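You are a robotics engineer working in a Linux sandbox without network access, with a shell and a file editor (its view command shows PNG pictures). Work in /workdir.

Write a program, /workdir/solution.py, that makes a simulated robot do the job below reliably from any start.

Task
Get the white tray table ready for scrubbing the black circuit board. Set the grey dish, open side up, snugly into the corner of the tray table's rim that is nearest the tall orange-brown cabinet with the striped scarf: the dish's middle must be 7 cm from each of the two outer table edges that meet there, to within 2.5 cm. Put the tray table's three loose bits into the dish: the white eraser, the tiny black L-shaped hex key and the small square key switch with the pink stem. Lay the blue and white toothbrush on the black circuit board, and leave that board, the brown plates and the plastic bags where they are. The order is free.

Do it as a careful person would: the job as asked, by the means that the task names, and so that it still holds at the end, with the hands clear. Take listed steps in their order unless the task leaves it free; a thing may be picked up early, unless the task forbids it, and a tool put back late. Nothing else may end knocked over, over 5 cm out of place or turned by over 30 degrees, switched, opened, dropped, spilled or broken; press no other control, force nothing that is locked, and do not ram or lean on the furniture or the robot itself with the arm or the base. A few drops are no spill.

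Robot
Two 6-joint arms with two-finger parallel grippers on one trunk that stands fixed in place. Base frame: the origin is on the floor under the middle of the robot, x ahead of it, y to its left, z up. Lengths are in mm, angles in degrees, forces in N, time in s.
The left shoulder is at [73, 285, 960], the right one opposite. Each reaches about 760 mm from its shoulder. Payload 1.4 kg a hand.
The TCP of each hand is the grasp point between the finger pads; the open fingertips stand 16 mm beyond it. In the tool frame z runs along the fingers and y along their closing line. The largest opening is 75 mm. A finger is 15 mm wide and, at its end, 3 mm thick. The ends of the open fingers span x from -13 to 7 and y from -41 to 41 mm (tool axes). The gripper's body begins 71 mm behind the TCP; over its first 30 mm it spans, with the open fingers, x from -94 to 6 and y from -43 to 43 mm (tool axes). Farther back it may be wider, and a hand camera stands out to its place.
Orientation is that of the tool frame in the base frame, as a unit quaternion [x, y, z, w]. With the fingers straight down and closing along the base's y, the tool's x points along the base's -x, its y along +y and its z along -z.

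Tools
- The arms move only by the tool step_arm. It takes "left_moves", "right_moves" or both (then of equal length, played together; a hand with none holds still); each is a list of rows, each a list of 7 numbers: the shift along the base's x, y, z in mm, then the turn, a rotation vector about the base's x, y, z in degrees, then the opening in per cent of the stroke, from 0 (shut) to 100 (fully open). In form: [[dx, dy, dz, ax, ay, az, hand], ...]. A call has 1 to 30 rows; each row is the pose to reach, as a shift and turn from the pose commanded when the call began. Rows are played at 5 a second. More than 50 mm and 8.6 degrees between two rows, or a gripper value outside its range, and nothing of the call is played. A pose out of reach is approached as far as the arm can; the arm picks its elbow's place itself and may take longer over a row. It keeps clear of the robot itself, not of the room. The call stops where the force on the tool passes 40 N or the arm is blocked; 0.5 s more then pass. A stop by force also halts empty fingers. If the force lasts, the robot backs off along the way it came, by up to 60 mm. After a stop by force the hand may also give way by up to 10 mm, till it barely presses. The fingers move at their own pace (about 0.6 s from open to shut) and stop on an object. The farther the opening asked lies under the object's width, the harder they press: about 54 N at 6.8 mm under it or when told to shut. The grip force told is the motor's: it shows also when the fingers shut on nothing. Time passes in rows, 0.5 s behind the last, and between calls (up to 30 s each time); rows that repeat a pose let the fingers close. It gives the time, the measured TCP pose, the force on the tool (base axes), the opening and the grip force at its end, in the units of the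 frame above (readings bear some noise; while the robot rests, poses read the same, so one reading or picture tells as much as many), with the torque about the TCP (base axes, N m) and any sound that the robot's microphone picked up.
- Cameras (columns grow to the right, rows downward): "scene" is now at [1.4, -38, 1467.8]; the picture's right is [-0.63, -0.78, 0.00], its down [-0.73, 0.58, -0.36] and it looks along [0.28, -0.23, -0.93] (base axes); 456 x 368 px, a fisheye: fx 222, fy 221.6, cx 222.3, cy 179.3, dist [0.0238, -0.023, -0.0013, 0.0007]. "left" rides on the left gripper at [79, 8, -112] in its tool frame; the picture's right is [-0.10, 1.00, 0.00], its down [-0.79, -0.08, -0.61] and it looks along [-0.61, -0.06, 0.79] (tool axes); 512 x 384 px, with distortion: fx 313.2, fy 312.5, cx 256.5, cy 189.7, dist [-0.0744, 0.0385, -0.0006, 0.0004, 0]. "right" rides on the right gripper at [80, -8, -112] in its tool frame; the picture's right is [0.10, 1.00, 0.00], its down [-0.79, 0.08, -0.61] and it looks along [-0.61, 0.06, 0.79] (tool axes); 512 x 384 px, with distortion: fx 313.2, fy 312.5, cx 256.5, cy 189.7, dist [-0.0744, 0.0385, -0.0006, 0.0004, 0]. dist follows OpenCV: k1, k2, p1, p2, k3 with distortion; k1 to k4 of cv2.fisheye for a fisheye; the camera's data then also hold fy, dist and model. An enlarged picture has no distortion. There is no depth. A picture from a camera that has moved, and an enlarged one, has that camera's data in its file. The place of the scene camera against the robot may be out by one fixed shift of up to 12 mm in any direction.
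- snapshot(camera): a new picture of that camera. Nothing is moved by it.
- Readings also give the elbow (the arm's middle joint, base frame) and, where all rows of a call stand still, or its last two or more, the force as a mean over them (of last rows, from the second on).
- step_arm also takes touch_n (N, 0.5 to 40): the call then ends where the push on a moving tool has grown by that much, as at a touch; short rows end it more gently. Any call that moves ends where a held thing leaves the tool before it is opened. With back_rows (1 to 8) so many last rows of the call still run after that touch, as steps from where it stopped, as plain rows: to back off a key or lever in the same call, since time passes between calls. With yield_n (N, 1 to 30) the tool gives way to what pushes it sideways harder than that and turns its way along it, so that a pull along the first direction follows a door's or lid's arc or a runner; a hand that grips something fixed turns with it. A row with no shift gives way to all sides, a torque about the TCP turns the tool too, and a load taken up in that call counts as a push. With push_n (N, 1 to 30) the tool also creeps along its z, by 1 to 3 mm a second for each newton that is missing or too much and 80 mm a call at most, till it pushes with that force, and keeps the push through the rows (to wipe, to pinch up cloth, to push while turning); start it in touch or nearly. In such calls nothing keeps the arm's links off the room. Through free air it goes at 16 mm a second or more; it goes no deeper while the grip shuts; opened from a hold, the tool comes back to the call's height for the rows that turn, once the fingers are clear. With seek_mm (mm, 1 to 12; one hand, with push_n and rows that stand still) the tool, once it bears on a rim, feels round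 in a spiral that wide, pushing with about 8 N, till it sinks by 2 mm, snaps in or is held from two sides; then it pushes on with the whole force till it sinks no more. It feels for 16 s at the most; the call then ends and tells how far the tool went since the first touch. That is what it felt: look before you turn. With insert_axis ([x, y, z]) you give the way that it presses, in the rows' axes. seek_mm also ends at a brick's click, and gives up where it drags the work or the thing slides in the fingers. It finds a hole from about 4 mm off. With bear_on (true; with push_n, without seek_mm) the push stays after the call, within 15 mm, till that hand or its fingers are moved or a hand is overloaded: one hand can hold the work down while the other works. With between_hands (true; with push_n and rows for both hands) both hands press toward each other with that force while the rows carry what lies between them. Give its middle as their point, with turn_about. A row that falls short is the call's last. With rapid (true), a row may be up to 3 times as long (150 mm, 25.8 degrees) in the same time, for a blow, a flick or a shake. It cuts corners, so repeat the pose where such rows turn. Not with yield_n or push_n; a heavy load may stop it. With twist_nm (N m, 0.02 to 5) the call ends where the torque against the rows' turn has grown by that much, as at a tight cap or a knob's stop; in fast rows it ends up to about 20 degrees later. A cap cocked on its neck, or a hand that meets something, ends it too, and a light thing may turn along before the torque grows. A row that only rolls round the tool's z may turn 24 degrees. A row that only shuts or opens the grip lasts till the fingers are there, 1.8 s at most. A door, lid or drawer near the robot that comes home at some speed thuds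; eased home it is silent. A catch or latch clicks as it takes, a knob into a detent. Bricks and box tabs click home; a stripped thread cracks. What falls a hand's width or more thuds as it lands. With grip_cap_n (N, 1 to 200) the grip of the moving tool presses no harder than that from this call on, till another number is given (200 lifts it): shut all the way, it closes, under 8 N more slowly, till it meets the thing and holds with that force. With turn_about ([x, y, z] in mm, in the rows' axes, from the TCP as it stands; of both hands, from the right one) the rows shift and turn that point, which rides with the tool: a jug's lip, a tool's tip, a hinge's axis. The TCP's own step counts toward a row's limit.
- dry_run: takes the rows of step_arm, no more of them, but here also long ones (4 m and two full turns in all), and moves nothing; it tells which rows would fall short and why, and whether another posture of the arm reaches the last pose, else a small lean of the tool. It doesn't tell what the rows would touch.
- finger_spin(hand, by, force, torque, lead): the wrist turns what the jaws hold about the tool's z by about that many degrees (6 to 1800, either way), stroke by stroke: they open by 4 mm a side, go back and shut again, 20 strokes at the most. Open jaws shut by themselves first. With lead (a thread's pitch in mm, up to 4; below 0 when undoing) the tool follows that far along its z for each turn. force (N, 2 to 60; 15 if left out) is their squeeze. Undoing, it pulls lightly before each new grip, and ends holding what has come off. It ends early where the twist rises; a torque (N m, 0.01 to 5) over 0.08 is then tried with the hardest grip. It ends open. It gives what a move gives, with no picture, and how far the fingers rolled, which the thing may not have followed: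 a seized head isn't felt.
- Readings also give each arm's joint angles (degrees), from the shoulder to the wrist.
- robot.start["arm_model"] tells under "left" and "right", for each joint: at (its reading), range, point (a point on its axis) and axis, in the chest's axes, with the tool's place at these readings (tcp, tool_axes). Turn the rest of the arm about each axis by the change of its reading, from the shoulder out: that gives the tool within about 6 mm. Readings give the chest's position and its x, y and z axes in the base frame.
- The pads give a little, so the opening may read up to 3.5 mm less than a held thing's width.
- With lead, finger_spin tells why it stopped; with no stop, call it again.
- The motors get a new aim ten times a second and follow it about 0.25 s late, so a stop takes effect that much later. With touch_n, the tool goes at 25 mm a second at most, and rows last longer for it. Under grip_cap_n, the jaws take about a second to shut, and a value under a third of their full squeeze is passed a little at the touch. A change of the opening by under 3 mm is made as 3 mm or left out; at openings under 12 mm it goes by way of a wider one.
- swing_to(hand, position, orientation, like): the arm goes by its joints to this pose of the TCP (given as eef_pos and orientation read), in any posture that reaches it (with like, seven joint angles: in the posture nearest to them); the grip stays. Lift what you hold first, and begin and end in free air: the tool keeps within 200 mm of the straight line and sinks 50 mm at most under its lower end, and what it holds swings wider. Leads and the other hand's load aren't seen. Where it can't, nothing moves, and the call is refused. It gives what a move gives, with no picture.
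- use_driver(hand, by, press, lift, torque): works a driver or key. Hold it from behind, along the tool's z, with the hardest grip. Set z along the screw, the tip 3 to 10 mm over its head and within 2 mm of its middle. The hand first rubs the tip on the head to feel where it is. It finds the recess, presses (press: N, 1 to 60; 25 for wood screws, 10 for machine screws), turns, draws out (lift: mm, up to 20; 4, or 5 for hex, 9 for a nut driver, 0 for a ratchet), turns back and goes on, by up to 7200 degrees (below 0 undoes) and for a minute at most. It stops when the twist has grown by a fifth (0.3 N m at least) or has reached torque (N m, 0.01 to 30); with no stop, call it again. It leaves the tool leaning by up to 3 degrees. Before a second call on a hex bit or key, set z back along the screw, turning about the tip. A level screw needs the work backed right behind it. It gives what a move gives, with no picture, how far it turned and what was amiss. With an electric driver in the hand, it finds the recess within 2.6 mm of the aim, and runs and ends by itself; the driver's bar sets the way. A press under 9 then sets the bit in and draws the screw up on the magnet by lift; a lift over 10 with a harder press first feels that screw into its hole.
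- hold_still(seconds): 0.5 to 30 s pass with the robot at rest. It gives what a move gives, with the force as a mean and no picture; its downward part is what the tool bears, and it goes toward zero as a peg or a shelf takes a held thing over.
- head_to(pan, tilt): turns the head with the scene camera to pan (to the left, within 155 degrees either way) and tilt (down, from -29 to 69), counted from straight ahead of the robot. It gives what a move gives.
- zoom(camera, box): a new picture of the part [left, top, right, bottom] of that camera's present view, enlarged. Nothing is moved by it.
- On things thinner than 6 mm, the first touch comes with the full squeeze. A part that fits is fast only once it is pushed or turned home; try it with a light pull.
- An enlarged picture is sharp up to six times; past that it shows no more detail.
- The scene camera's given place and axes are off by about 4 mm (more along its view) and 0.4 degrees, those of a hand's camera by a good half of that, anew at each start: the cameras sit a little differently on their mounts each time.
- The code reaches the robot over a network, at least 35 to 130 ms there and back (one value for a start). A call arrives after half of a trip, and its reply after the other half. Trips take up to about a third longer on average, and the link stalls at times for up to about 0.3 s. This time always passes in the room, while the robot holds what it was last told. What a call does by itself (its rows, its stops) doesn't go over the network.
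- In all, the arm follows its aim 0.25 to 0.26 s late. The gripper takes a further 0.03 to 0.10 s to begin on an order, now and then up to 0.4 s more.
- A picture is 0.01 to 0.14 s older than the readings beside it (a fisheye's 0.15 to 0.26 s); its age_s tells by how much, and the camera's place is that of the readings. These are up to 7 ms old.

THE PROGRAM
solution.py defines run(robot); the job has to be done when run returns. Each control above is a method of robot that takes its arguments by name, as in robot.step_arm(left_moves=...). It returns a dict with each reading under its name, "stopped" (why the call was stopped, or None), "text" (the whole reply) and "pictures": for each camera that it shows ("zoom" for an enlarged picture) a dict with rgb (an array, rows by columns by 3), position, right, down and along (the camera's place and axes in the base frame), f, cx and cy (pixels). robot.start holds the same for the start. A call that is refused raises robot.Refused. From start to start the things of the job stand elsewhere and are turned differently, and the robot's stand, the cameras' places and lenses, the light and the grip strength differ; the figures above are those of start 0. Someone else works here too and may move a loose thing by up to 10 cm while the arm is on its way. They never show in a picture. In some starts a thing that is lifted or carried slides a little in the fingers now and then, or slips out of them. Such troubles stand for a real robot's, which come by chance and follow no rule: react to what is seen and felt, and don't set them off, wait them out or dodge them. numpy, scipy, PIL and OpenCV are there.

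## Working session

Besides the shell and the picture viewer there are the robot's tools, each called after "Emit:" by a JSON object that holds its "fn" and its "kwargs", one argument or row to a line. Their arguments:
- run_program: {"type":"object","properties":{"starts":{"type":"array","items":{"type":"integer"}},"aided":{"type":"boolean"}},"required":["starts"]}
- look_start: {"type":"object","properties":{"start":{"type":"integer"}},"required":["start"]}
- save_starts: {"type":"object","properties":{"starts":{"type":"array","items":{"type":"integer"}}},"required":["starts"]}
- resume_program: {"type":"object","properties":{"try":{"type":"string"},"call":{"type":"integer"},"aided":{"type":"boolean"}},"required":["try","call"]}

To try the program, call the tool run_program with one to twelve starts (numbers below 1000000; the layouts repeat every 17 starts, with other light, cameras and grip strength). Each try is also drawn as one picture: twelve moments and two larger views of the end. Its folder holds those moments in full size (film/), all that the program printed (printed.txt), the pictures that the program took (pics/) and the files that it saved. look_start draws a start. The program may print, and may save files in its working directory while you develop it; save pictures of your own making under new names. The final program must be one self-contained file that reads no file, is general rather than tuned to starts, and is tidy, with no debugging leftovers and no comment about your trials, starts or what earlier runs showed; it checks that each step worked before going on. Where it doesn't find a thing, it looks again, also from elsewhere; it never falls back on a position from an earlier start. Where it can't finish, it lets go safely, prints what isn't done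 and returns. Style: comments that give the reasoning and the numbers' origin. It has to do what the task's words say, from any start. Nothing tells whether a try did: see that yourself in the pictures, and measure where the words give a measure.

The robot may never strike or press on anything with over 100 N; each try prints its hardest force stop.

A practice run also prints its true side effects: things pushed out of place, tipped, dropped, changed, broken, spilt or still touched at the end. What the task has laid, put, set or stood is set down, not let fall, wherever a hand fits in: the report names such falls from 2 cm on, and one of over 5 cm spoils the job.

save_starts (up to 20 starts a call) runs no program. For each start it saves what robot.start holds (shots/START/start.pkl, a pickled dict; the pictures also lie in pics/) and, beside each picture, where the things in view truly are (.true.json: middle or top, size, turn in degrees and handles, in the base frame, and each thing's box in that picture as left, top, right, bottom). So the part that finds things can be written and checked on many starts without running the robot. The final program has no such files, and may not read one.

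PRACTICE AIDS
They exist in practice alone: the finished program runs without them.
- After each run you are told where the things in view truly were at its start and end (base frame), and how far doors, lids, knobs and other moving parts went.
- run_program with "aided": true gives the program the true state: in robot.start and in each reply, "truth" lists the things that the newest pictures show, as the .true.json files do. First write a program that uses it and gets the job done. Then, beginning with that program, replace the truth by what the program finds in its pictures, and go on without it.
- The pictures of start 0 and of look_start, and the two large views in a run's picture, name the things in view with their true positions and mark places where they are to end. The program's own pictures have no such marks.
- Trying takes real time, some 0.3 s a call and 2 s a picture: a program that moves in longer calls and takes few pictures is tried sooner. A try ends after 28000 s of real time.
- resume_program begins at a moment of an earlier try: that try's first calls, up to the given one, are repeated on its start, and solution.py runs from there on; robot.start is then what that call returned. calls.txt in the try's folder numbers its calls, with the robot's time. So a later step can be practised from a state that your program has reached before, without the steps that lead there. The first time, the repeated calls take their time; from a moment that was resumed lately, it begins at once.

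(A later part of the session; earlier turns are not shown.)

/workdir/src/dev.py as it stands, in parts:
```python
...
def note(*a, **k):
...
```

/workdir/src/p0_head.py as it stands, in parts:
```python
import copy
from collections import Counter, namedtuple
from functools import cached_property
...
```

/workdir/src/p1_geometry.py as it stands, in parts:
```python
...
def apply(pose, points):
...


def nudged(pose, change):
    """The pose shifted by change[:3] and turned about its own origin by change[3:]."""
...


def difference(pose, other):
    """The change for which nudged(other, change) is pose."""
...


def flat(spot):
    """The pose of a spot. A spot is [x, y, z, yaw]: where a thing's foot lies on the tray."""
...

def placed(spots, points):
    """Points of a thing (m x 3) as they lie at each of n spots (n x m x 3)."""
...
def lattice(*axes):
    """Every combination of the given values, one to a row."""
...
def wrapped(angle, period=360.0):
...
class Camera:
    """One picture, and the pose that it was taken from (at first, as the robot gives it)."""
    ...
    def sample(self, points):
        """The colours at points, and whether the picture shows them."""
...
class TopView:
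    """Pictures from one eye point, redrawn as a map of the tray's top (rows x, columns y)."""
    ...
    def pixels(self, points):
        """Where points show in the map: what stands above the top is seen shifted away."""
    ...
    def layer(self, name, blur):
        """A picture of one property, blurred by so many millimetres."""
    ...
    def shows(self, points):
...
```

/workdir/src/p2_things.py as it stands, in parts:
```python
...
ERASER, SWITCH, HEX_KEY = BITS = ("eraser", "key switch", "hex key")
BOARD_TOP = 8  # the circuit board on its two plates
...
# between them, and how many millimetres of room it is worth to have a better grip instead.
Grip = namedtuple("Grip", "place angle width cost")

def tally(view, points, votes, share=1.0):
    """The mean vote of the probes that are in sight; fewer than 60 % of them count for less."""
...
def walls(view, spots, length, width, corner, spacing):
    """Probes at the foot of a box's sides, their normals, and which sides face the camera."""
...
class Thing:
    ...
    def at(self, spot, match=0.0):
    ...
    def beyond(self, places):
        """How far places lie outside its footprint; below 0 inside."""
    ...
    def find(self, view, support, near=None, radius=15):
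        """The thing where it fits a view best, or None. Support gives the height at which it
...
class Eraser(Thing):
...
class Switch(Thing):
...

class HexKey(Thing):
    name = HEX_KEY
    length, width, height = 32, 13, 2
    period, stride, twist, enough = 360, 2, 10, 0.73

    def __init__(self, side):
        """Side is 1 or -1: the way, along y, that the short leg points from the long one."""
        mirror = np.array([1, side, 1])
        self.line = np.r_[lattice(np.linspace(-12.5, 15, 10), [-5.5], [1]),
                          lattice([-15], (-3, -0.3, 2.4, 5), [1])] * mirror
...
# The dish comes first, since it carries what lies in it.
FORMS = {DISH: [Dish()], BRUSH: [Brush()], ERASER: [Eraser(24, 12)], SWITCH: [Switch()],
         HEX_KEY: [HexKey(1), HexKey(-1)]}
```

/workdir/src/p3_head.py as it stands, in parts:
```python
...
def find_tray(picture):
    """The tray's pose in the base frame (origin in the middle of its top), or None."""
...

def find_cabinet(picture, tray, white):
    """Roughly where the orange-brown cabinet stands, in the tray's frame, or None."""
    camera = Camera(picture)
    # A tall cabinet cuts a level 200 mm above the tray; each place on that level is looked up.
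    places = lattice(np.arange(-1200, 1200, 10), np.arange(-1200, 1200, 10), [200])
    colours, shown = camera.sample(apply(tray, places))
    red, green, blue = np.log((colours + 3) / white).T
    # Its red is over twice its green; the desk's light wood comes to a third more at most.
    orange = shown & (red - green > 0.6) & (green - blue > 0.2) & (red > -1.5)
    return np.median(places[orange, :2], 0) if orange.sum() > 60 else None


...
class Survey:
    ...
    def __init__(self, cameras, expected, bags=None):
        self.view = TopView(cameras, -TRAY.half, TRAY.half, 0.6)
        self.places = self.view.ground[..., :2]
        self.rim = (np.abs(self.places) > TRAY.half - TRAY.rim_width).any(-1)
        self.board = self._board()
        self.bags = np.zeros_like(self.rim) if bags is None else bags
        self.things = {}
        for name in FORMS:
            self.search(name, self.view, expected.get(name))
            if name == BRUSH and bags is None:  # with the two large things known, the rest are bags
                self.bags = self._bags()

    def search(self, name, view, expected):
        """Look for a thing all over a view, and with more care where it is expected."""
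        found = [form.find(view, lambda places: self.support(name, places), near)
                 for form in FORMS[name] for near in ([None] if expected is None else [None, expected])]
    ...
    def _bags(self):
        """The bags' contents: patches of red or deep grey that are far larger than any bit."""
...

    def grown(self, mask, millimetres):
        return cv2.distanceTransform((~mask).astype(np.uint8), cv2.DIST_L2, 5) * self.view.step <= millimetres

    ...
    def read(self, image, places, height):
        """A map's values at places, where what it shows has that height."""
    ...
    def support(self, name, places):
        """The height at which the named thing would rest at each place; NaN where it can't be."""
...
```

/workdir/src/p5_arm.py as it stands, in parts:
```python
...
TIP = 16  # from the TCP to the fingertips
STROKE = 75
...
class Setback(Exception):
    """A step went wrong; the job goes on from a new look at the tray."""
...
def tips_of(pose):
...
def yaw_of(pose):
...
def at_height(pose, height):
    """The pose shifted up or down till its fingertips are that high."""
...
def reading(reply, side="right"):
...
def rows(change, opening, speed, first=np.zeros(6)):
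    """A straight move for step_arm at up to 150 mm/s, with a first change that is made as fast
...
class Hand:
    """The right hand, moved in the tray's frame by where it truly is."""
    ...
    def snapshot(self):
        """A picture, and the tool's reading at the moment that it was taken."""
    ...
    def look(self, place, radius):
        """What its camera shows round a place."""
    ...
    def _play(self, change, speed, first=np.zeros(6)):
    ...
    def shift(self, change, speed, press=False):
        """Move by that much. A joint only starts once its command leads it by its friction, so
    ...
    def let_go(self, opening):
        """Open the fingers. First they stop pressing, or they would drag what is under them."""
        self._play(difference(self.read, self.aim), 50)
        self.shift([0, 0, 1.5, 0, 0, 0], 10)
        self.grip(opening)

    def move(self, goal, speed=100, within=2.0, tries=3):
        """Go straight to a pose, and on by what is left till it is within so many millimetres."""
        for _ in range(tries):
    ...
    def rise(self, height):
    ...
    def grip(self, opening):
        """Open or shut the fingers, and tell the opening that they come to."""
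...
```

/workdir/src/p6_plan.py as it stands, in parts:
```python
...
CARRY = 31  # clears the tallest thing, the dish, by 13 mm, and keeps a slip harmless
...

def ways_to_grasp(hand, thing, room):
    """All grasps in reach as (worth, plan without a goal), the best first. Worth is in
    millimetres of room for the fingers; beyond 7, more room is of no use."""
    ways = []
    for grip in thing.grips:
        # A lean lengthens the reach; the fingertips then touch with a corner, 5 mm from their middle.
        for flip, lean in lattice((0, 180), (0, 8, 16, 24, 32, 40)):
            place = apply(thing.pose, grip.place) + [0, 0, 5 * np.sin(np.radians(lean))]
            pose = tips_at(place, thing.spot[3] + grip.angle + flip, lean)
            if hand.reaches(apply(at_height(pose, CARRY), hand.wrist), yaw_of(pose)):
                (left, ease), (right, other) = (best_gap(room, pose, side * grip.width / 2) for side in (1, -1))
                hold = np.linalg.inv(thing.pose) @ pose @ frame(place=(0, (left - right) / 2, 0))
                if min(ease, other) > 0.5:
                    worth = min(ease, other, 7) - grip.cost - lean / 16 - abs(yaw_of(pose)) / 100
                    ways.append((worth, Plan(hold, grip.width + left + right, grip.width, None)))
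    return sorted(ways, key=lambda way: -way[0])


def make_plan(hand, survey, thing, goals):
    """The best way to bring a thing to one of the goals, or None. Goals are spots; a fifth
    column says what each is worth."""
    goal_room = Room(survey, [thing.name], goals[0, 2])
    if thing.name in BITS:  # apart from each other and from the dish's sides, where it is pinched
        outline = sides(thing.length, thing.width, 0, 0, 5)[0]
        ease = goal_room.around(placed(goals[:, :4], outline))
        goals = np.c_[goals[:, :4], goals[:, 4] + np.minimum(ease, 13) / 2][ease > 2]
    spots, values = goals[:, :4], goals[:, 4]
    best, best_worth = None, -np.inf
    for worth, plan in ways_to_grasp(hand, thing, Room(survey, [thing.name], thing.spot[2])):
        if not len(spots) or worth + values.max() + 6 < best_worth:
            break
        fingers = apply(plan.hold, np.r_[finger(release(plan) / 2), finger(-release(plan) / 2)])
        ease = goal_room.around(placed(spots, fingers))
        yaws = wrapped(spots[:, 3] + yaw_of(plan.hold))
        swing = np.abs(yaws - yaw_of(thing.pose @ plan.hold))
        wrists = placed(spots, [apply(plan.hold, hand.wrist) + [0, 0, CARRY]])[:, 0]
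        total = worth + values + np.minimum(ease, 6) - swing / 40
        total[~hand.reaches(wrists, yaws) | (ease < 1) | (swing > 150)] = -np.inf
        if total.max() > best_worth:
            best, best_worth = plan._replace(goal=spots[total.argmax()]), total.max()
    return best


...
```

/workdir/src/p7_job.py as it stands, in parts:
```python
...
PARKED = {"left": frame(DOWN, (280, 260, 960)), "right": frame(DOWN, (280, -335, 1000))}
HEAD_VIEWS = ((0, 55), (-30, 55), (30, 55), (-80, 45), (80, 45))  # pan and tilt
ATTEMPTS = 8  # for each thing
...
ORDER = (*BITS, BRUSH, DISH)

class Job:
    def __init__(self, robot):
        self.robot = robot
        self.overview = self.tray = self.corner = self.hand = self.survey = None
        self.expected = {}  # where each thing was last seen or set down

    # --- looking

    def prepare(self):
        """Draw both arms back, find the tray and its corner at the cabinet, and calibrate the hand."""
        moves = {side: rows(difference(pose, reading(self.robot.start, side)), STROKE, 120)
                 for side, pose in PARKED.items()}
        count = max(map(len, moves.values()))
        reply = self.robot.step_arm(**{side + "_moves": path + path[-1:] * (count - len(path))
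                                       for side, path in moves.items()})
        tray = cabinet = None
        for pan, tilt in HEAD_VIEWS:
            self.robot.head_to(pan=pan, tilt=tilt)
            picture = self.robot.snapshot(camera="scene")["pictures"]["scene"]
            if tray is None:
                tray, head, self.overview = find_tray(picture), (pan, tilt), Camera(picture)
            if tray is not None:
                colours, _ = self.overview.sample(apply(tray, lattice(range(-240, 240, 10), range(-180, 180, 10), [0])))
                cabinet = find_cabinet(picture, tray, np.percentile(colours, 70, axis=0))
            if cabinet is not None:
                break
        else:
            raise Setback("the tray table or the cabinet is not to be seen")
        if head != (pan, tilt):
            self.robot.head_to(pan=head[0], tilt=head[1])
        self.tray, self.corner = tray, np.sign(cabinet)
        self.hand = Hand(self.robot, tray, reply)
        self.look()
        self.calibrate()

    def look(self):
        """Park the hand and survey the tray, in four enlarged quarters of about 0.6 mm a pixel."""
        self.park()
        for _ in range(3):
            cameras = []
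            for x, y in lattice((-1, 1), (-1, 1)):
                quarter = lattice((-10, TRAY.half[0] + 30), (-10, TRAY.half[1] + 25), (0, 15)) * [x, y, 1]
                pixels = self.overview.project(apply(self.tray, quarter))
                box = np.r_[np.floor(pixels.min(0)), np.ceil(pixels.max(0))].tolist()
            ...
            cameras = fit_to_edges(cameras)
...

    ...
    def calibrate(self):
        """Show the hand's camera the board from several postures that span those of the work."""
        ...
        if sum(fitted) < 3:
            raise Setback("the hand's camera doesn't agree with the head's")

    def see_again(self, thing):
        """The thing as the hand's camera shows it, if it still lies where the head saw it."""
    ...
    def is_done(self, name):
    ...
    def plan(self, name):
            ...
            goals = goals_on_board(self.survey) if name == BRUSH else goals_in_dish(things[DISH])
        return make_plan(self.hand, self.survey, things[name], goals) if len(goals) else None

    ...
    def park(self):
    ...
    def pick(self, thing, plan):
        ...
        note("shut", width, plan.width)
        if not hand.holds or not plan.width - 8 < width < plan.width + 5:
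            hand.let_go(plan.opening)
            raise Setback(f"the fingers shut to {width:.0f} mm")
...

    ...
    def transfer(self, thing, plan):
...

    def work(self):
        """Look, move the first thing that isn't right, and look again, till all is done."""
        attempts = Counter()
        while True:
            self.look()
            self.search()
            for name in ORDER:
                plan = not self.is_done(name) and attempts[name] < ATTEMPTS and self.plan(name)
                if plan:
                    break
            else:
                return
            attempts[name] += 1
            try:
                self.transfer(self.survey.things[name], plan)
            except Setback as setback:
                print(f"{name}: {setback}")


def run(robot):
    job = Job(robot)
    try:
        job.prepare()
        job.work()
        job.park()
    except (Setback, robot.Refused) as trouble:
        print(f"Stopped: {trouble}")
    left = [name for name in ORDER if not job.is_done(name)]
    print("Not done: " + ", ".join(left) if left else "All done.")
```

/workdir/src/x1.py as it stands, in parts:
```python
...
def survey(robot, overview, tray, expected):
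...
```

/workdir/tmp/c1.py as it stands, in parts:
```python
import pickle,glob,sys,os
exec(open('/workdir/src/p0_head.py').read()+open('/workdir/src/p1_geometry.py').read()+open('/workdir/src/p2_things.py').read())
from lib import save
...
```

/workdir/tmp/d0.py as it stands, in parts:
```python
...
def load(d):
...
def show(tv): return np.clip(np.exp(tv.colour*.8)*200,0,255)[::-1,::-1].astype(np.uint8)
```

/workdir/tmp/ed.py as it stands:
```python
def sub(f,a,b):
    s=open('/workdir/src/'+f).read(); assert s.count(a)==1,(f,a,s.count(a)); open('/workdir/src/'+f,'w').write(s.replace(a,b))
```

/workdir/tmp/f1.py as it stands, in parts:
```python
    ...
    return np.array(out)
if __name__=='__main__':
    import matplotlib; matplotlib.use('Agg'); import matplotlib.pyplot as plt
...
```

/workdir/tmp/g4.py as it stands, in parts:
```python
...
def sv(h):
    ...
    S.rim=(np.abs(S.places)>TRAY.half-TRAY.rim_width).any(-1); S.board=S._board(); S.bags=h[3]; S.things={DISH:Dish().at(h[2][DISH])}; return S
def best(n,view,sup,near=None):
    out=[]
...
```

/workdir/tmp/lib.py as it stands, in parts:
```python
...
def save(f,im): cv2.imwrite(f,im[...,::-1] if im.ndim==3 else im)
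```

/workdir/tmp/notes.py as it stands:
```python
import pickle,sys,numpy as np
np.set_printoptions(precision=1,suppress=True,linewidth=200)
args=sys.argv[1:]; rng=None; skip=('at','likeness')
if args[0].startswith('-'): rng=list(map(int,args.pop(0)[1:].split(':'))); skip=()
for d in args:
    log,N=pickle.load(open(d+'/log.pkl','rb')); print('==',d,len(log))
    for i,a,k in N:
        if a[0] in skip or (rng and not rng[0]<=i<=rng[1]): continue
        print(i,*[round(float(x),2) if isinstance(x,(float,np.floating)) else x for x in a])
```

Emit:
{"fn": "run_program", "kwargs": {
  "starts": [34,47],
  "aided": true
}}

```text
start 34: the program ran to its end; ended at 509 s after 314 calls; force stops 1, the hardest at 41 N; side effects: none; picture: runs/009_start34/film.png
truly, at the start (base frame, mm): grey test dish middle [521.0, -278.0, 749.0], turned 7.0 degrees; white tray table top [550.0, -150.0, 740.0], turned 180.0 degrees; white eraser middle [360.0, -161.0, 746.0], turned 71.0 degrees; test dish top [521.0, -278.0, 744.0], turned 7.0 degrees; small hex key middle [446.0, -179.0, 742.0], turned 40.0 degrees; flux brush middle [440.0, -120.0, 748.0], turned 180.0 degrees; black circuit board middle [468.0, -37.0, 747.0], turned 180.0 degrees; flat pin box middle [368.0, -406.0, 703.0], turned 160.0 degrees; small white carton middle [472.0, -406.0, 711.0], turned -178.0 degrees; kitchen scale middle [330.0, 230.0, 749.0], turned 180.0 degrees; brown stepped plate middle [466.0, -36.0, 744.0], turned 180.0 degrees; brown stepped plate middle [466.0, -36.0, 741.0], turned 180.0 degrees; striped scarf middle [121.0, -456.0, 776.0]; coiled black cable middle [540.0, -416.0, 701.0]; kitchen scale tare button middle [275.0, 316.0, 759.0], slid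 to -0.0 (shut 0.0, open 2.0); black shawl middle [165.0, -488.0, 671.0]
truly, at the end (base frame, mm): grey test dish middle [526.0, -283.0, 749.0], turned 3.0 degrees; white tray table top [550.0, -150.0, 740.0], turned 180.0 degrees; white eraser middle [382.0, -293.0, 746.0], turned 1.0 degrees; test dish top [526.0, -283.0, 744.0], turned 3.0 degrees; small hex key middle [446.0, -179.0, 742.0], turned 40.0 degrees; pink stem key switch middle [497.0, -263.0, 751.0], turned -141.0 degrees; flux brush middle [440.0, -120.0, 748.0], turned 180.0 degrees; black circuit board middle [468.0, -37.0, 747.0], turned 180.0 degrees; kitchen scale middle [330.0, 230.0, 749.0], turned 180.0 degrees; sponge middle [275.0, 450.0, 756.0]; striped scarf middle [121.0, -456.0, 776.0]; flat pin box middle [368.0, -406.0, 703.0], turned 160.0 degrees; black probe middle [526.0, 243.0, 745.0], turned -90.0 degrees; small white carton middle [472.0, -406.0, 711.0], turned -178.0 degrees; red probe middle [571.0, 243.0, 745.0], turned -91.0 degrees; black shawl middle [165.0, -488.0, 671.0]
truly, parts that move: kitchen scale tare button slides from 0 (shut) to 2 (open) mm: -0 at the start, -0 to -0 on the way, -0 at the end
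stopped in row 7 (right hand): the force on the tool passed its limit at 41 N (the readings are from after the stop); the commanded pose is now the measured one

start 47: the program ran to its end; ended at 527 s after 309 calls; force stops 0; side effects: none; picture: runs/009_start47/film.png
truly, at the start (base frame, mm): grey test dish middle [512.0, -242.0, 749.0], turned -4.0 degrees; white tray table top [550.0, -150.0, 740.0], turned 180.0 degrees; white eraser middle [364.0, -166.0, 746.0], turned 27.0 degrees; test dish top [512.0, -242.0, 744.0], turned -4.0 degrees; small hex key middle [415.0, -174.0, 742.0], turned -85.0 degrees; pink stem key switch middle [501.0, -152.0, 747.0], turned -99.0 degrees; flux brush middle [440.0, -120.0, 748.0], turned 180.0 degrees; black circuit board middle [468.0, -37.0, 747.0], turned 180.0 degrees; kitchen scale middle [330.0, 230.0, 749.0], turned 180.0 degrees; brown stepped plate middle [466.0, -36.0, 744.0], turned 180.0 degrees; brown stepped plate middle [466.0, -36.0, 741.0], turned 180.0 degrees; flat pin box middle [368.0, -406.0, 703.0], turned 160.0 degrees; striped scarf middle [121.0, -456.0, 776.0]; small white carton middle [472.0, -406.0, 711.0], turned -178.0 degrees; black probe middle [526.0, 243.0, 745.0], turned -90.0 degrees; audio jack middle [607.0, 7.0, 743.0], turned 173.0 degrees
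truly, at the end (base frame, mm): grey test dish middle [443.0, -279.0, 749.0], turned -7.0 degrees; white tray table top [550.0, -150.0, 740.0], turned 180.0 degrees; white eraser middle [471.0, -295.0, 750.0], turned -83.0 degrees; test dish top [443.0, -279.0, 744.0], turned -7.0 degrees; small hex key middle [415.0, -174.0, 742.0], turned -85.0 degrees; pink stem key switch middle [415.0, -258.0, 751.0], turned -109.0 degrees; flux brush middle [440.0, -120.0, 748.0], turned 180.0 degrees; black circuit board middle [468.0, -37.0, 747.0], turned 180.0 degrees; kitchen scale middle [330.0, 230.0, 749.0], turned 180.0 degrees; sponge middle [275.0, 450.0, 756.0]; flat pin box middle [368.0, -406.0, 703.0], turned 160.0 degrees; striped scarf middle [121.0, -456.0, 776.0]; small white carton middle [472.0, -406.0, 711.0], turned -178.0 degrees; black probe middle [526.0, 243.0, 745.0], turned -90.0 degrees; red probe middle [571.0, 243.0, 745.0], turned -91.0 degrees; black shawl middle [165.0, -488.0, 671.0]
truly, parts that move: kitchen scale tare button slides from 0 (shut) to 2 (open) mm: -0 at the start, -0 to -0 on the way, -0 at the end
```

```bash
cd /workdir/tmp && python mk.py c9.pkl ../runs/008_start40 ../runs/009_* && cat > g5.py <<'E'
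from d0 import *
H,V=pickle.load(open('c9.pkl','rb')); out=[]
for h in H:
    for n in (SWITCH,ERASER):
        if n in h[2]: out.append((h[0],n,[Camera(d).at(p) for d,p in h[1]],h[2][n]))
for l,data,pose,free,tips,T,k in V:
    c=Camera(data).at(pose); c.free=free
    for n in (SWITCH,ERASER):
        if n in T and np.linalg.norm(T[n][:2]-tips[:2])<45: out.append((l+'h',n,[c],T[n]))
if __name__=='__main__':
    ims=[];seen=set()
    for l,n,cs,sp in out:
        key=(l[:11],n,l[-1]=='h' and l,*np.round(sp[:2]/2))
        if key in seen or n!=SWITCH: continue
        seen.add(key); v=TopView(cs,sp[:2]-70,sp[:2]+70,.5); im=show(v)[80:-100,100:-80]; im=cv2.resize(im,None,fx=1.6,fy=1.6); cv2.putText(im,l[-7:],(2,12),0,.45,(255,0,0)); ims.append(im)
    while len(ims)%9: ims.append(ims[0]*0)
    save('a.png',np.vstack([np.hstack(ims[i:i+9]) for i in range(0,len(ims),9)]))
E
python g5.py; python notes.py ../runs/009_start34 | grep truth | head -2 | cut -c1-400
```

```text
21 30
23 truth {'name': 'pink stem key switch', 'centre': [540.0, -160.0, 747.0], 'size': [16.0, 16.0, 15.0], 'yaw': -22.0, 'tilt': 0, 'foot_top_z': [740.0, 755.0]}
63 truth {'name': 'pink stem key switch', 'centre': [420.0, -201.0, 748.0], 'size': [16.0, 16.0, 15.0], 'yaw': -75.0, 'tilt': 81, 'foot_top_z': [739.0, 757.0]}
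```

View /workdir/tmp/a.png

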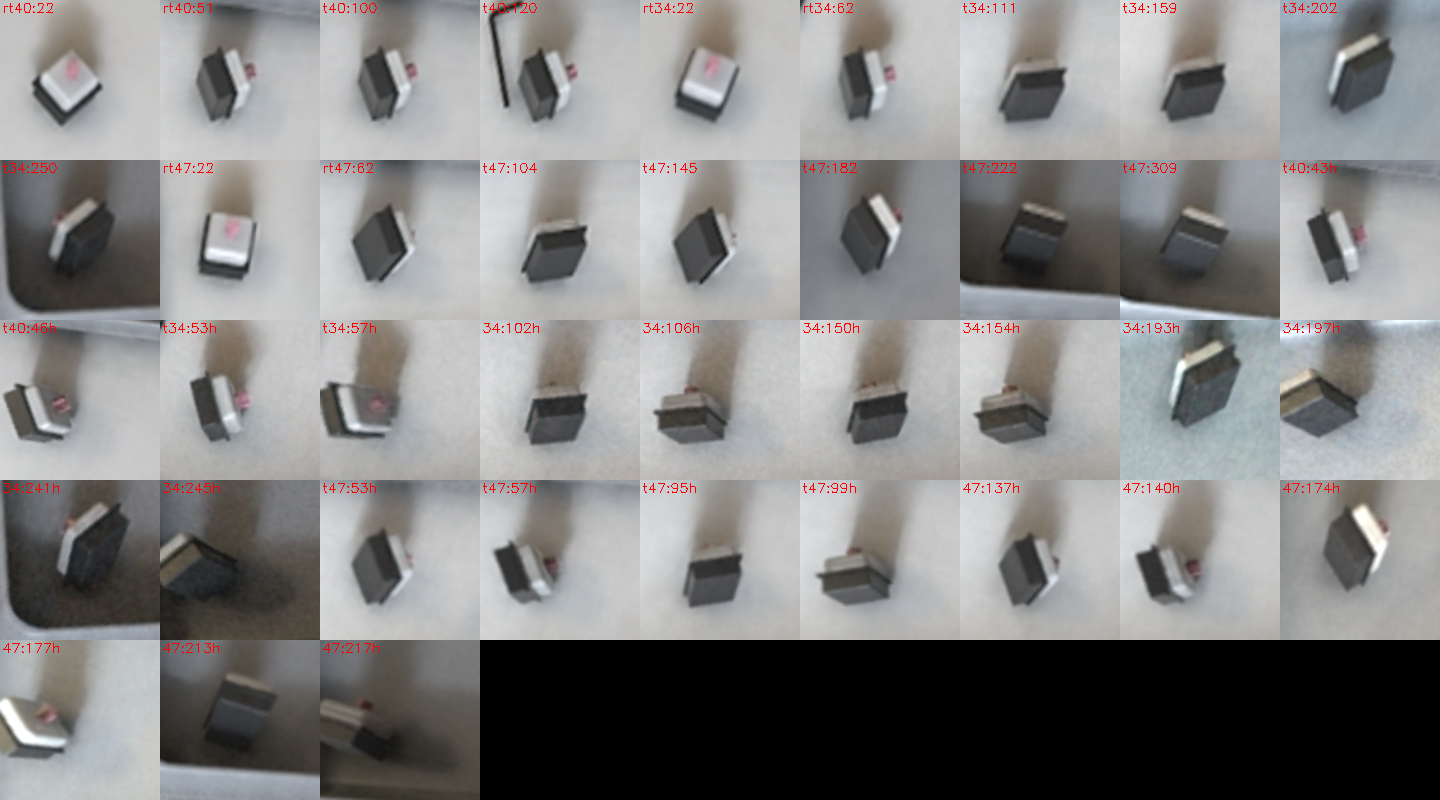

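```bash
cd /workdir/tmp && python - <<'E'
from ed import sub
sub('p2_things.py','''class HexKey(Thing):
''','''class ToppledSwitch(Switch):
    """The switch on its side, as a slip may leave it. Its stem points along x and may be hidden."""

    period, twist, enough = 360, 20, 0.5
    grips = [Grip((0, 0, 0), 0, 15, 0), Grip((0, 0, 0), 90, 15, 3)]

    def candidates(self, view):
        return (view.layer("light", 4) < view.layer("light", 14) - 0.12) & (view.layer("light", 14) > -1.2)

    def score(self, view, spots, blur):
        # Base and cap make one block, black from x = -7 to 0 and white from there to 4 mm.
        across = (-4.5, 0, 4.5)
        faces = [(lattice((-5, -2), across, [14]), (0, 0, 1), 0), (lattice([2.5], across, [13]), (0, 0, 1), 1),
                 (lattice([-7], across, (3, 7, 11)), (-1, 0, 0), 0), (lattice([4], (-4, 4), (4, 10)), (1, 0, 0), 1)]
        faces += [(lattice([-3.5], [7 * y], (4, 10)), (0, y, 0), 0) for y in (-1, 1)]
        points = placed(spots, np.vstack([face for face, _, _ in faces]))
        normals = placed(spots * [0, 0, 0, 1], [normal for face, normal, _ in faces for _ in face])
        white = np.array([shade for face, _, shade in faces for _ in face]) > 0
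        rays = view.eye - points
        facing = (rays * normals).sum(-1) > 0.25 * np.linalg.norm(rays, axis=-1)
        light = view.read("light", blur, points)
        black = (light * (facing & ~white)).sum(1, keepdims=True) / (facing & ~white).sum(1, keepdims=True).clip(1)
        # All round its outline it is lighter again.
        ring, outward, near = walls(view, spots, 15, 15, 2, 4)
        ring += 3 * outward + np.where(near[..., None], 0, [0, 0, 14])
        contrast = np.r_["1", light[:, white], view.read("light", blur, ring)] - black
        lighter = np.tanh(contrast / 0.35)
        uneven = np.abs(light - black) / np.median(contrast, 1, keepdims=True).clip(0.2)
        return (0.25 * tally(view, points[:, white], lighter[:, :white.sum()], facing[:, white])
                + 0.55 * tally(view, ring, lighter[:, white.sum():])
                - 0.8 * tally(view, points, uneven, facing & ~white))


class HexKey(Thing):
''')
sub('p2_things.py','SWITCH: [Switch()],','SWITCH: [Switch(), ToppledSwitch()],')
E
cat > g6.py <<'E'
from g5 import *
seen=set(); flat0=lambda z:(lambda p:np.full(len(p),z))
for l,n,cs,sp in out:
    key=(l[:11],n,l[-1]=='h' and l,*np.round(sp[:2]/2))
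    if key in seen or n[-3:] not in sys.argv[1]: continue
    seen.add(key); v=TopView(cs,sp[:2]-100,sp[:2]+100,.5); z=4.0*(sp[2]>2); print(l[-7:],int(z),end=' ')
    for D in (FORMS[n] if n==SWITCH else [Eraser(24,12),Eraser(12,24)]):
        D=copy.copy(D); D.enough=-1; f=D.find(v,lambda p:np.where(np.abs(p-sp[:2]).max(1)<30,z,np.nan))
        print(f and '%.2f %.0f %.0f'%(f.match,np.linalg.norm((f.spot-sp)[:2]),wrapped(f.spot[3]-sp[3],90)),end=', ')
    print('|',end='\n' if len(seen)%3==0 else ' ')
E
python g6.py tch; echo; python g6.py ser
```

```text
rt40:22 0 0.99 0 0, 0.72 17 2, | rt40:51 0 0.57 5 -28, 0.76 9 14, | t40:100 0 0.57 5 -25, 0.77 9 14, |
t40:120 0 0.59 6 -34, 0.73 10 12, | rt34:22 0 0.91 0 -2, 0.78 18 -1, | rt34:62 0 0.61 5 -36, 0.72 10 0, |
t34:111 0 None, 0.72 7 -14, | t34:159 0 0.34 1 0, 0.71 2 4, | t34:202 0 0.33 7 41, 0.70 5 -7, |
t34:250 0 0.50 6 22, 0.69 30 1, | rt47:22 0 0.98 0 2, 0.63 33 4, | rt47:62 0 None, 0.72 6 10, |
t47:104 0 0.27 11 6, 0.71 2 5, | t47:145 0 None, 0.73 6 9, | t47:182 4 0.47 5 -44, 0.73 1 -1, |
t47:222 0 None, 0.77 16 -1, | t47:309 0 None, 0.74 32 -35, | t40:43h 0 0.63 4 -3, 0.71 9 -1, |
t40:46h 0 0.50 4 -26, 0.73 5 4, | t34:53h 0 0.62 4 -20, 0.72 8 -4, | t34:57h 0 0.46 5 -18, 0.74 1 0, |
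34:102h 0 0.49 8 -28, 0.77 7 -2, | 34:106h 0 0.59 5 -28, 0.78 2 0, | 34:150h 0 0.33 8 -35, 0.78 6 -5, |
34:154h 0 0.57 6 -30, 0.75 3 0, | 34:193h 0 0.38 8 37, 0.73 5 -2, | 34:197h 0 0.36 7 40, 0.69 9 19, |
34:241h 0 0.54 5 26, 0.72 28 1, | 34:245h 0 0.45 15 18, 0.72 31 42, | t47:53h 0 0.31 5 -27, 0.72 7 9, |
t47:57h 0 0.41 7 -27, 0.78 1 -2, | t47:95h 0 0.30 7 -34, 0.77 8 -1, | t47:99h 0 0.54 6 -31, 0.76 1 1, |
47:137h 0 None, 0.77 5 5, | 47:140h 0 0.42 8 -20, 0.79 1 0, | 47:174h 4 0.46 6 34, 0.72 6 7, |
47:177h 4 0.47 7 -38, 0.66 31 -32, | 47:213h 0 None, 0.77 15 -2, | 47:217h 0 0.49 7 -35, 0.73 30 -1, |

rt40:22 0 0.77 2 -0, 0.26 8 -23, | rt40:81 0 0.47 2 0, 0.50 2 -0, | rt34:22 0 0.78 1 -1, 0.25 36 -22, |
t34:295 0 0.80 1 -0, 0.56 6 0, | rt47:22 0 0.82 2 0, 0.27 27 2, | t47:261 0 0.82 1 -0, 0.56 5 -1, |
t47:309 4 0.64 1 -0, 0.41 1 0, | t40:73h 0 0.18 39 28, 0.43 34 36, | t40:76h 0 0.19 39 -6, 0.24 31 5, |
34:283h 0 0.85 2 -1, 0.33 26 -3, | 34:287h 0 0.80 1 -0, 0.40 8 -0, | 47:252h 0 0.87 2 1, 0.29 45 3, |
47:256h 0 0.83 1 0, 0.29 36 -43, | 47:297h 4 0.78 2 0, 0.16 1 -7, | 
```

```bash
cd /workdir/tmp && python - <<'E'
s=open('../src/p2_things.py').read()
a=s.index('class ToppledSwitch'); b=s.index('class HexKey')
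s=s[:a]+'''class ToppledSwitch(Thing):
    """The switch on its side, as a slip may leave it. Its stem may be hidden then, so it is found
    and held by its black base, which stands on edge at x = 0. The white cap reaches to x = 8."""

    name = SWITCH
    length, width, height = 20, 16, 15
    period, stride, twist, enough = 360, 2, 20, 0.5
    grips = [Grip((1, 0, 0), 0, 15, 0), Grip((3, 0, 0), 90, 19, 3)]
    # Probes on each face that can show, its normal, and whether it is black.
    faces = ((lattice((-1.5, 1.5), (-5, 0, 5), [14]), (0, 0, 1), True),
             (lattice([-3], (-5, 0, 5), (2, 7, 12)), (-1, 0, 0), True),
             (lattice([0], [7], (3, 11)), (0, 1, 0), True), (lattice([0], [-7], (3, 11)), (0, -1, 0), True),
             (lattice([6], (-4, 0, 4), [13]), (0, 0, 1), False), (lattice([8], (-4, 4), (4, 10)), (1, 0, 0), False))

    def candidates(self, view):
        return (view.layer("light", 4) < view.layer("light", 14) - 0.12) & (view.layer("light", 14) > -1.2)

    def score(self, view, spots, blur):
        points, normals, black = map(np.array, zip(*[(point, normal, black) for face, normal, black in self.faces
                                                     for point in face]))
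        points, normals = placed(spots, points), placed(spots * [0, 0, 0, 1], normals)
        rays = view.eye - points
        facing = (rays * normals).sum(-1) > 0.25 * np.linalg.norm(rays, axis=-1)
        light = view.read("light", blur, points)
        level = tally(view, points, light, facing & black)[:, None]
        # The base is evenly dark, darker than any shadow, and all round it it is lighter again.
        ring, outward, near = walls(view, spots, 7, 15, 1, 4)
        ring += 2.5 * outward + np.where(near[..., None], 0, [0, 0, 14])
        contrast = view.read("light", blur, ring) - level
        uneven = np.abs(light - level) / np.median(contrast, 1, keepdims=True).clip(0.2)
        return (0.55 * tally(view, ring, np.tanh(contrast / 0.5))
                + 0.25 * tally(view, points, np.tanh((light - level) / 0.5), facing & ~black)
                - 0.8 * tally(view, points, uneven, facing & black) - (level[:, 0] + 1).clip(0))


'''+s[b:]
open('../src/p2_things.py','w').write(s)
E
cat > g6.py <<'E'
from g5 import *
seen=set(); ims=[]
for l,n,cs,sp in out:
    key=(l[:11],n,l[-1]=='h' and l,*np.round(sp[:2]/2))
    if key in seen or n!=SWITCH: continue
    seen.add(key); v=TopView(cs,sp[:2]-100,sp[:2]+100,.5); z=4.0*(sp[2]>2 or np.linalg.norm(v.layer('colour',20)[200,200])>.6)
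    D=ToppledSwitch(); D.enough=-1; f=D.find(v,lambda p:np.where(np.abs(p-sp[:2]).max(1)<30,z,np.nan))
    im=cv2.resize(show(v)[::-1,::-1],None,fx=1.6,fy=1.6)
    if f:
        for P in (lattice((-3,3),(-7,7),[14]),lattice((-3,3),(-7,7),[0])): cv2.polylines(im,[cv2.convexHull((v.pixels(apply(f.pose,P))*1.6).round().astype(np.int32))],True,(0,255,0) if P[0,2] else (0,120,255))
        cv2.circle(im,(v.pixels(apply(f.pose,[10,0,7]))*1.6).round().astype(int).tolist(),2,(255,0,0))
    im=im[::-1,::-1][224:384,256:416].copy(); cv2.putText(im,l[-7:]+(' %.2f %.0f'%(f.match,np.linalg.norm((f.spot-sp)[:2])) if f else ''),(2,12),0,.45,(255,0,0)); ims.append(im)
while len(ims)%9: ims.append(ims[0]*0)
save('a.png',np.vstack([np.hstack(ims[i:i+9]) for i in range(0,len(ims),9)]))
E
python g6.py
```

```text
(no output)
```

View /workdir/tmp/a.png

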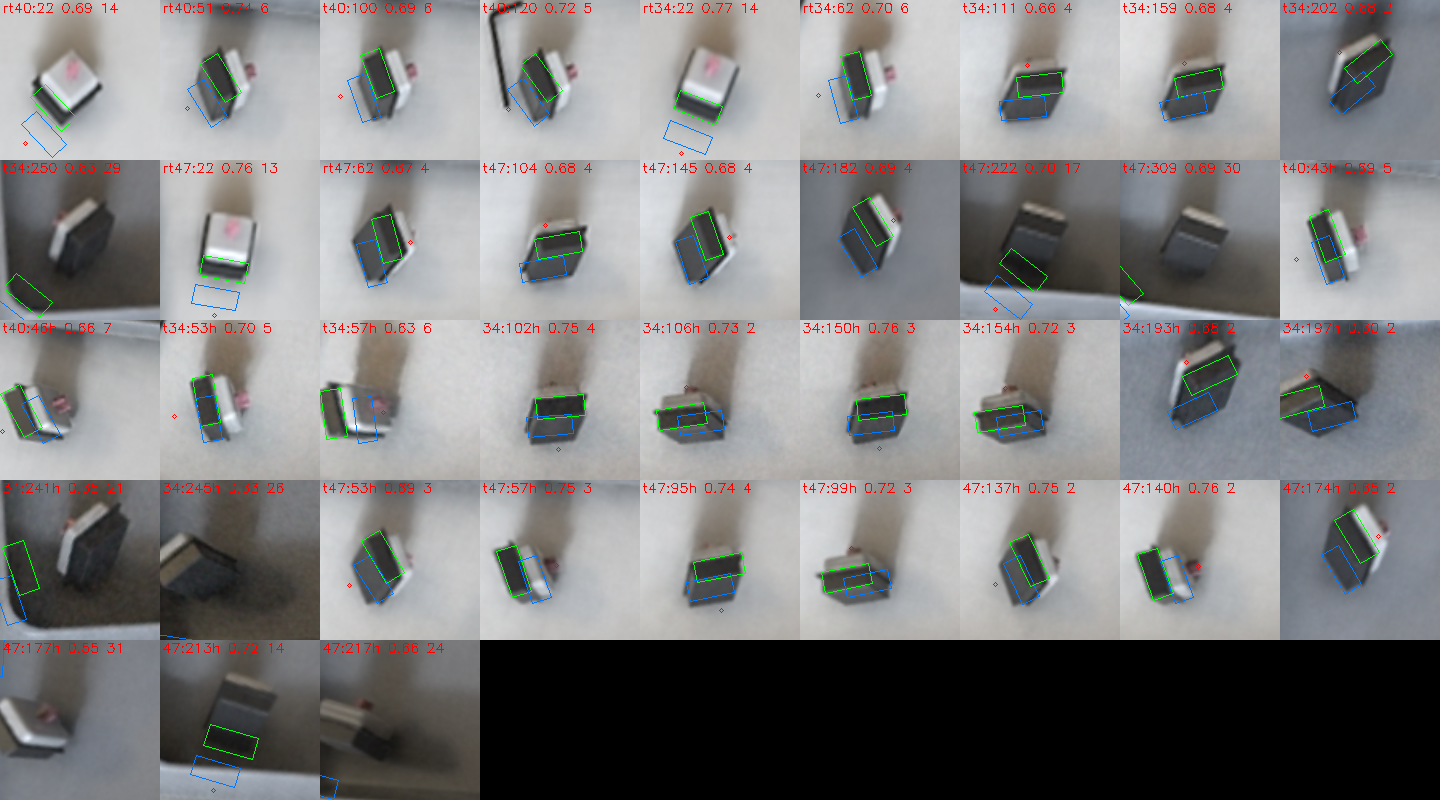

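```bash
cd /workdir/tmp && python - <<'E'
from ed import sub
sub('p2_things.py','''    and held by its black base, which stands on edge at x = 0. The white cap reaches to x = 8."""
''','''    and held by its black base, which stands on edge at x = 0, with the cap to either side."""
''')
sub('p2_things.py','''    length, width, height = 20, 16, 15
    period, stride, twist, enough = 360, 2, 20, 0.5
    grips = [Grip((1, 0, 0), 0, 15, 0), Grip((3, 0, 0), 90, 19, 3)]
''','''    length, width, height = 22, 16, 15
    period, stride, twist, enough = 180, 2, 20, 0.42
    grips = [Grip((0, 0, 0), 0, 15, 0), Grip((0, 0, 0), 90, 22, 3)]
''')
sub('p2_things.py','''    def score(self, view, spots, blur):
        points, normals, black = map''','''    def score(self, view, spots, blur):
        """It stays under what is enough for the upright switch, whose foot looks much the same."""
        return np.maximum(*(self._fit(view, spots + [0, 0, 0, flip], blur) for flip in (0, 180)))

    def _fit(self, view, spots, blur):
        points, normals, black = map''')
sub('p2_things.py','''        contrast = view.read("light", blur, ring) - level
        uneven = np.abs(light - level) / np.median(contrast, 1, keepdims=True).clip(0.2)
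        return (0.55 * tally(view, ring, np.tanh(contrast / 0.5))
                + 0.25 * tally(view, points, np.tanh((light - level) / 0.5), facing & ~black)
                - 0.8 * tally(view, points, uneven, facing & black) - (level[:, 0] + 1).clip(0))
''','''        contrast = np.sort((view.read("light", blur, ring) - level) * view.shows(ring))
        dimmest = contrast[:, :contrast.shape[1] // 2]
        uneven = np.abs(light - level) / dimmest[:, -1:].clip(0.2)
        return (0.5 * np.tanh(dimmest / 0.5).mean(1)
                + 0.2 * tally(view, points, np.tanh((light - level) / 0.5), facing & ~black)
                - 0.6 * tally(view, points, uneven, facing & black) - (level[:, 0] + 1).clip(0))
''')
E
cat > g7.py <<'E'
from d0 import *
exec(open('g4.py').read().split('def sv')[1].join(['def sv','']).split('def best')[0])
H,V=pickle.load(open(sys.argv[1],'rb')); D=ToppledSwitch(); D.enough=-1; R=dict(ht=[],hf=[],vt=[],vf=[])
for j,h in enumerate(H):
    if j%int(sys.argv[2]): continue
    S=sv(h); views=[('h',h[0],S.view,h[2])]
    for l,data,pose,free,tips,T,k in V:
        if k==j: c=Camera(data).at(pose); c.free=free; views.append(('v',l,TopView([c],tips[:2]-100,tips[:2]+100,.5),T))
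    for kind,l,view,T in views:
        if SWITCH not in T: continue
        sp=T[SWITCH]; far=lambda p:np.abs(p-sp[:2]).max(1)>20
        g=D.find(view,lambda p:np.where(far(p),S.support(SWITCH,p),np.nan))
        if g: R[kind+'f'].append((round(g.match,2),l[-6:],*g.spot[:3].astype(int).tolist()))
        f=D.find(view,lambda p:np.where(far(p),np.nan,S.support(SWITCH,p)))
        if f and 'c9' in sys.argv[1]: R[kind+'t'].append((round(f.match,2),l[-6:],round(float(np.linalg.norm((f.spot-sp)[:2]))),int(f.spot[2])))
for k,v in R.items(): print(k,len(v),*sorted(v,reverse=k[1]=='f')[:7 if k[1]=='f' else 16])
E
(python g7.py c7.pkl 2 > g7a.txt &); python g7.py c9.pkl 1; sleep 15; cat g7a.txt
```

```text
ht 21 (0.39, '47:309', 16, 4) (0.4, '34:295', 29, 4) (0.42, '34:314', 29, 4) (0.43, '34:250', 29, 4) (0.56, 't40:22', 14, 0) (0.58, '34:111', 4, 0) (0.58, '47:182', 4, 4) (0.59, '47:222', 15, 4) (0.59, '47:261', 16, 4) (0.59, 't47:62', 4, 0) (0.6, '34:159', 4, 0) (0.6, '34:202', 4, 4) (0.6, '47:104', 4, 0) (0.6, 't40:81', 7, 0) (0.61, '47:145', 2, 0) (0.61, 't34:62', 6, 0)
hf 21 (0.6, '34:159', -180, 80, 8) (0.59, 't34:22', -180, 80, 8) (0.59, '34:314', -180, 80, 8) (0.59, '34:250', -180, 80, 8) (0.59, '34:202', -180, 80, 8) (0.59, '34:111', -180, 80, 8) (0.58, 't47:22', -180, 79, 8)
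vt 27 (-0.89, 't40:76', 10, 0) (-0.88, '47:256', 28, 4) (-0.58, '34:287', 21, 4) (-0.5, 't40:73', 9, 0) (0.09, '47:252', 30, 4) (0.2, '34:245', 24, 4) (0.39, '47:177', 10, 4) (0.47, '34:241', 20, 4) (0.49, '47:217', 24, 4) (0.5, '34:197', 2, 4) (0.52, 't34:57', 6, 0) (0.53, 't40:46', 7, 0) (0.58, '47:174', 3, 4) (0.6, '34:193', 2, 4) (0.6, '47:213', 14, 4) (0.61, 't40:43', 6, 0)
vf 30 (0.61, '47:301', -76, -167, 4) (0.6, '34:106', -53, -183, 0) (0.57, '47:213', -73, -83, 4) (0.53, '47:256', -184, -161, 0) (0.53, '34:287', -165, -169, 0) (0.53, '34:150', -83, -96, 4) (0.52, 't34:53', -83, -95, 4)
ht 0
hf 25 (0.65, '29:175', -180, 81, 8) (0.64, '28:181', -150, 110, 0) (0.6, '28:116', -60, -136, 4) (0.6, '18:178', -143, 110, 8) (0.59, 't30:57', -180, 80, 8) (0.59, 't28:55', -60, -136, 4) (0.59, '30:121', -180, 80, 8)
vt 0
vf 24 (0.57, 't30:60', -46, 16, 0) (0.56, '17:149', -77, -129, 4) (0.55, 't18:62', -53, 6, 0) (0.55, '18:190', -144, -96, 4) (0.54, 't28:58', -114, 21, 0) (0.53, '18:184', -141, -92, 4) (0.46, 't32:58', -50, 19, 0)
```

```bash
cd /workdir/tmp && python - <<'E'
from ed import sub
sub('p2_things.py','SWITCH: [Switch(), ToppledSwitch()],','SWITCH: [Switch()],')
sub('p2_things.py','''        """It stays under what is enough for the upright switch, whose foot looks much the same."""
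        return np.maximum(*(self._fit(view, spots + [0, 0, 0, flip], blur) for flip in (0, 180)))
''','''        # Shadows in the dish can look like it, so a find on the bare top goes before one in there.
        fits = [self._fit(view, spots + [0, 0, 0, flip], blur) for flip in (0, 180)]
        return np.maximum(*fits) - 0.12 * (spots[:, 2] > 0)
''')
sub('p3_head.py','''                self.bags = self._bags()
''','''                self.bags = self._bags()
        toppled = SWITCH not in self.things and ToppledSwitch().find(self.view, self._open_ground)
        if toppled:
            self.things[SWITCH] = toppled
''')
sub('p3_head.py','''    def grown(self, mask, millimetres):
''','''    def _open_ground(self, places):
        """The support for a plain black lump: none where it might be the edge of something else."""
        crowded = self.read(self.grown(self.board, 14), places, BOARD_TOP) > 0.5
        for thing in self.things.values():
            crowded |= np.abs(thing.beyond(places)) < 5
        return np.where(crowded, np.nan, self.support(SWITCH, places))

    def grown(self, mask, millimetres):
''')
sub('p5_arm.py','''        self._play(difference(self.read, self.aim), 50)
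        self.shift([0, 0, 1.5, 0, 0, 0], 10)
        self.grip(opening)
''','''        try:
            self._play(difference(self.read, self.aim), 50)
            self.shift([0, 0, 1.5, 0, 0, 0], 10)
        finally:
            self.grip(opening)
''')
sub('p6_plan.py','''def ways_to_grasp(hand, thing, room):''','''def staleness(tried, tips, yaws):
    """What a hand's place and yaw lose for being like the poses of attempts that came to nothing."""
    return sum(3 * np.exp(-np.sum((tips - tips_of(pose))[..., :2] ** 2, -1) / 15 ** 2)
               * np.cos(np.radians(yaws - yaw_of(pose))) ** 2 for pose in tried)


def ways_to_grasp(hand, thing, room, tried):''')
sub('p6_plan.py','''abs(yaw_of(pose)) / 100
''','''abs(yaw_of(pose)) / 100
                    worth -= staleness(tried, place, yaw_of(pose))
''')
sub('p6_plan.py','def make_plan(hand, survey, thing, goals):','def make_plan(hand, survey, thing, goals, tried):')
sub('p6_plan.py','thing.spot[2])):','thing.spot[2]), tried):')
sub('p6_plan.py','''        wrists = placed(spots, [apply(plan.hold, hand.wrist) + [0, 0, CARRY]])[:, 0]
        total = worth + values + np.minimum(ease, 6) - swing / 40
''','''        tips, wrists = np.swapaxes(placed(spots, apply(plan.hold, [[0, 0, TIP], hand.wrist]) + [0, 0, CARRY]), 0, 1)
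        total = worth + values + np.minimum(ease, 6) - swing / 40 - staleness(tried, tips, yaws)
''')
s=open('../src/p7_job.py').read()
a=s.index('class Job:'); b=s.index('    def look(self):')
s=s[:a]+'''class Job:
    def __init__(self, robot):
        self.robot = robot
        self.parked = self.overview = self.tray = self.corner = self.hand = self.survey = None
        self.calibrated = False
        self.expected = {}  # where each thing was last seen or set down
        self.tried = {name: [] for name in ORDER}  # the hand's poses at both ends of each attempt

    # --- looking

    def prepare(self):
        """Get ready for the work; after a setback, go on with what is still missing."""
        self.parked = self.parked or self.withdraw()
        if self.hand is None:
            self.find_corner()
            self.hand = Hand(self.robot, self.tray, self.parked)
        if not self.calibrated:
            self.look()
            self.calibrate()

    def withdraw(self):
        """Draw both arms back from wherever they start."""
        moves = {side + "_moves": rows(difference(pose, reading(self.robot.start, side)), STROKE, 120)
                 for side, pose in PARKED.items()}
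        count = max(map(len, moves.values()))
        return self.robot.step_arm(**{key: path + path[-1:] * (count - len(path)) for key, path in moves.items()})

    def find_corner(self):
        """Turn the head till it has seen the tray and the cabinet, and leave it facing the tray."""
        for pan, tilt in HEAD_VIEWS:
            self.robot.head_to(pan=pan, tilt=tilt)
            picture = self.robot.snapshot(camera="scene")["pictures"]["scene"]
            if self.tray is None:
                self.tray, self.overview, self.gaze = find_tray(picture), Camera(picture), (pan, tilt)
            cabinet = None if self.tray is None else find_cabinet(picture, self.tray, self.overview)
            if cabinet is not None:
                self.corner = np.sign(cabinet)
                if self.gaze != (pan, tilt):
                    self.robot.head_to(pan=self.gaze[0], tilt=self.gaze[1])
                return
        raise Setback("the tray table or the cabinet is not to be seen")

'''+s[b:]
a=s.index('    def work(self):')
s=s[:a]+'''    def work(self):
        """Look, move the first thing that isn't right, and look again, till all is done."""
        while True:
            self.look()
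            self.search()
            for name in ORDER:
                plan = not self.is_done(name) and len(self.tried[name]) < 2 * ATTEMPTS and self.plan(name)
                if plan:
                    break
            else:
                return
            thing = self.survey.things[name]
            self.tried[name] += [thing.pose @ plan.hold, flat(plan.goal) @ plan.hold]
            try:
                self.transfer(thing, plan)
            except Setback as setback:
                print(f"Setback with the {name}: {setback}.")


def run(robot):
    job = Job(robot)
    for _ in range(3):  # the hand is empty whenever trouble gets this far
        try:
            job.prepare()
            job.work()
            job.park()
            break
        except (Setback, robot.Refused) as trouble:
            print(f"Interrupted: {trouble}.")
    left = [name for name in ORDER if not job.is_done(name)]
    print(f"Not seen in its place: {', '.join(left)}." if left else "All is in its place.")
'''
open('../src/p7_job.py','w').write(s)
sub('p7_job.py','self.parked = self.overview = self.tray =','self.parked = self.overview = self.gaze = self.tray =')
sub('p7_job.py','''            raise Setback("the hand's camera doesn't agree with the head's")
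''','''            raise Setback("the hand's camera doesn't agree with the head's")
        self.calibrated = True
''')
sub('p7_job.py','things[name], goals) if','things[name], goals, self.tried[name]) if')
sub('p7_job.py','''        if not hand.holds or not plan.width - 8 < width < plan.width + 5:
''','''        # The pads give by up to 3.5 mm, and a thing may lie on another side than it seemed to.
        if not hand.holds or not plan.width / 3 < width < plan.width + 5:
''')
sub('p3_head.py','''def find_cabinet(picture, tray, white):
    """Roughly where the orange-brown cabinet stands, in the tray's frame, or None."""
    camera = Camera(picture)
''','''def find_cabinet(picture, tray, overview):
    """Roughly where the orange-brown cabinet stands, in the tray's frame, or None. Its colour
    is judged against the tray's white in the overview."""
    top = lattice(range(-240, 240, 10), range(-180, 180, 10), [0])
    white = np.percentile(overview.sample(apply(tray, top))[0], 70, axis=0)
''')
sub('p3_head.py','colours, shown = camera.sample(apply(tray, places))','colours, shown = Camera(picture).sample(apply(tray, places))')
sub('p0_head.py','Counter, namedtuple','namedtuple')
E
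cat > ../src/x3.py <<'E'

# fault injection: let the held thing go somewhere along a carry
_rng = None
_shift, _carry = Hand.shift, Job.carry
def _faulty_carry(self, goal, height):
    global _rng
    hand = self.hand
    if _rng is None: _rng = np.random.default_rng(int(abs(hand.robot.start["right_eef_pos"][0]) * 10)); self.drops = 0
    if self.drops < 6 and _rng.random() < 0.55:
        self.drops += 1
        hand.rise(height); left = difference(at_height(goal, height), hand.pose); size = np.linalg.norm(left[:3])
        share = max(0, 1 - _rng.uniform(0, 60) / size) if _rng.random() < 0.7 else _rng.uniform(0, 1)
        _carry(self, nudged(hand.pose, left * share), height)
        note("INJECT", tips_of(hand.pose)); hand.grip(hand.reply["right_opening"] + 9); hand.grip(0)
        if not hand.holds: raise Setback("injected slip")
    _carry(self, goal, height)
Job.carry = _faulty_carry
E
cd ..; ./build.sh dev.py x3.py; python -c "import solution"
```

```text
(no output)
```

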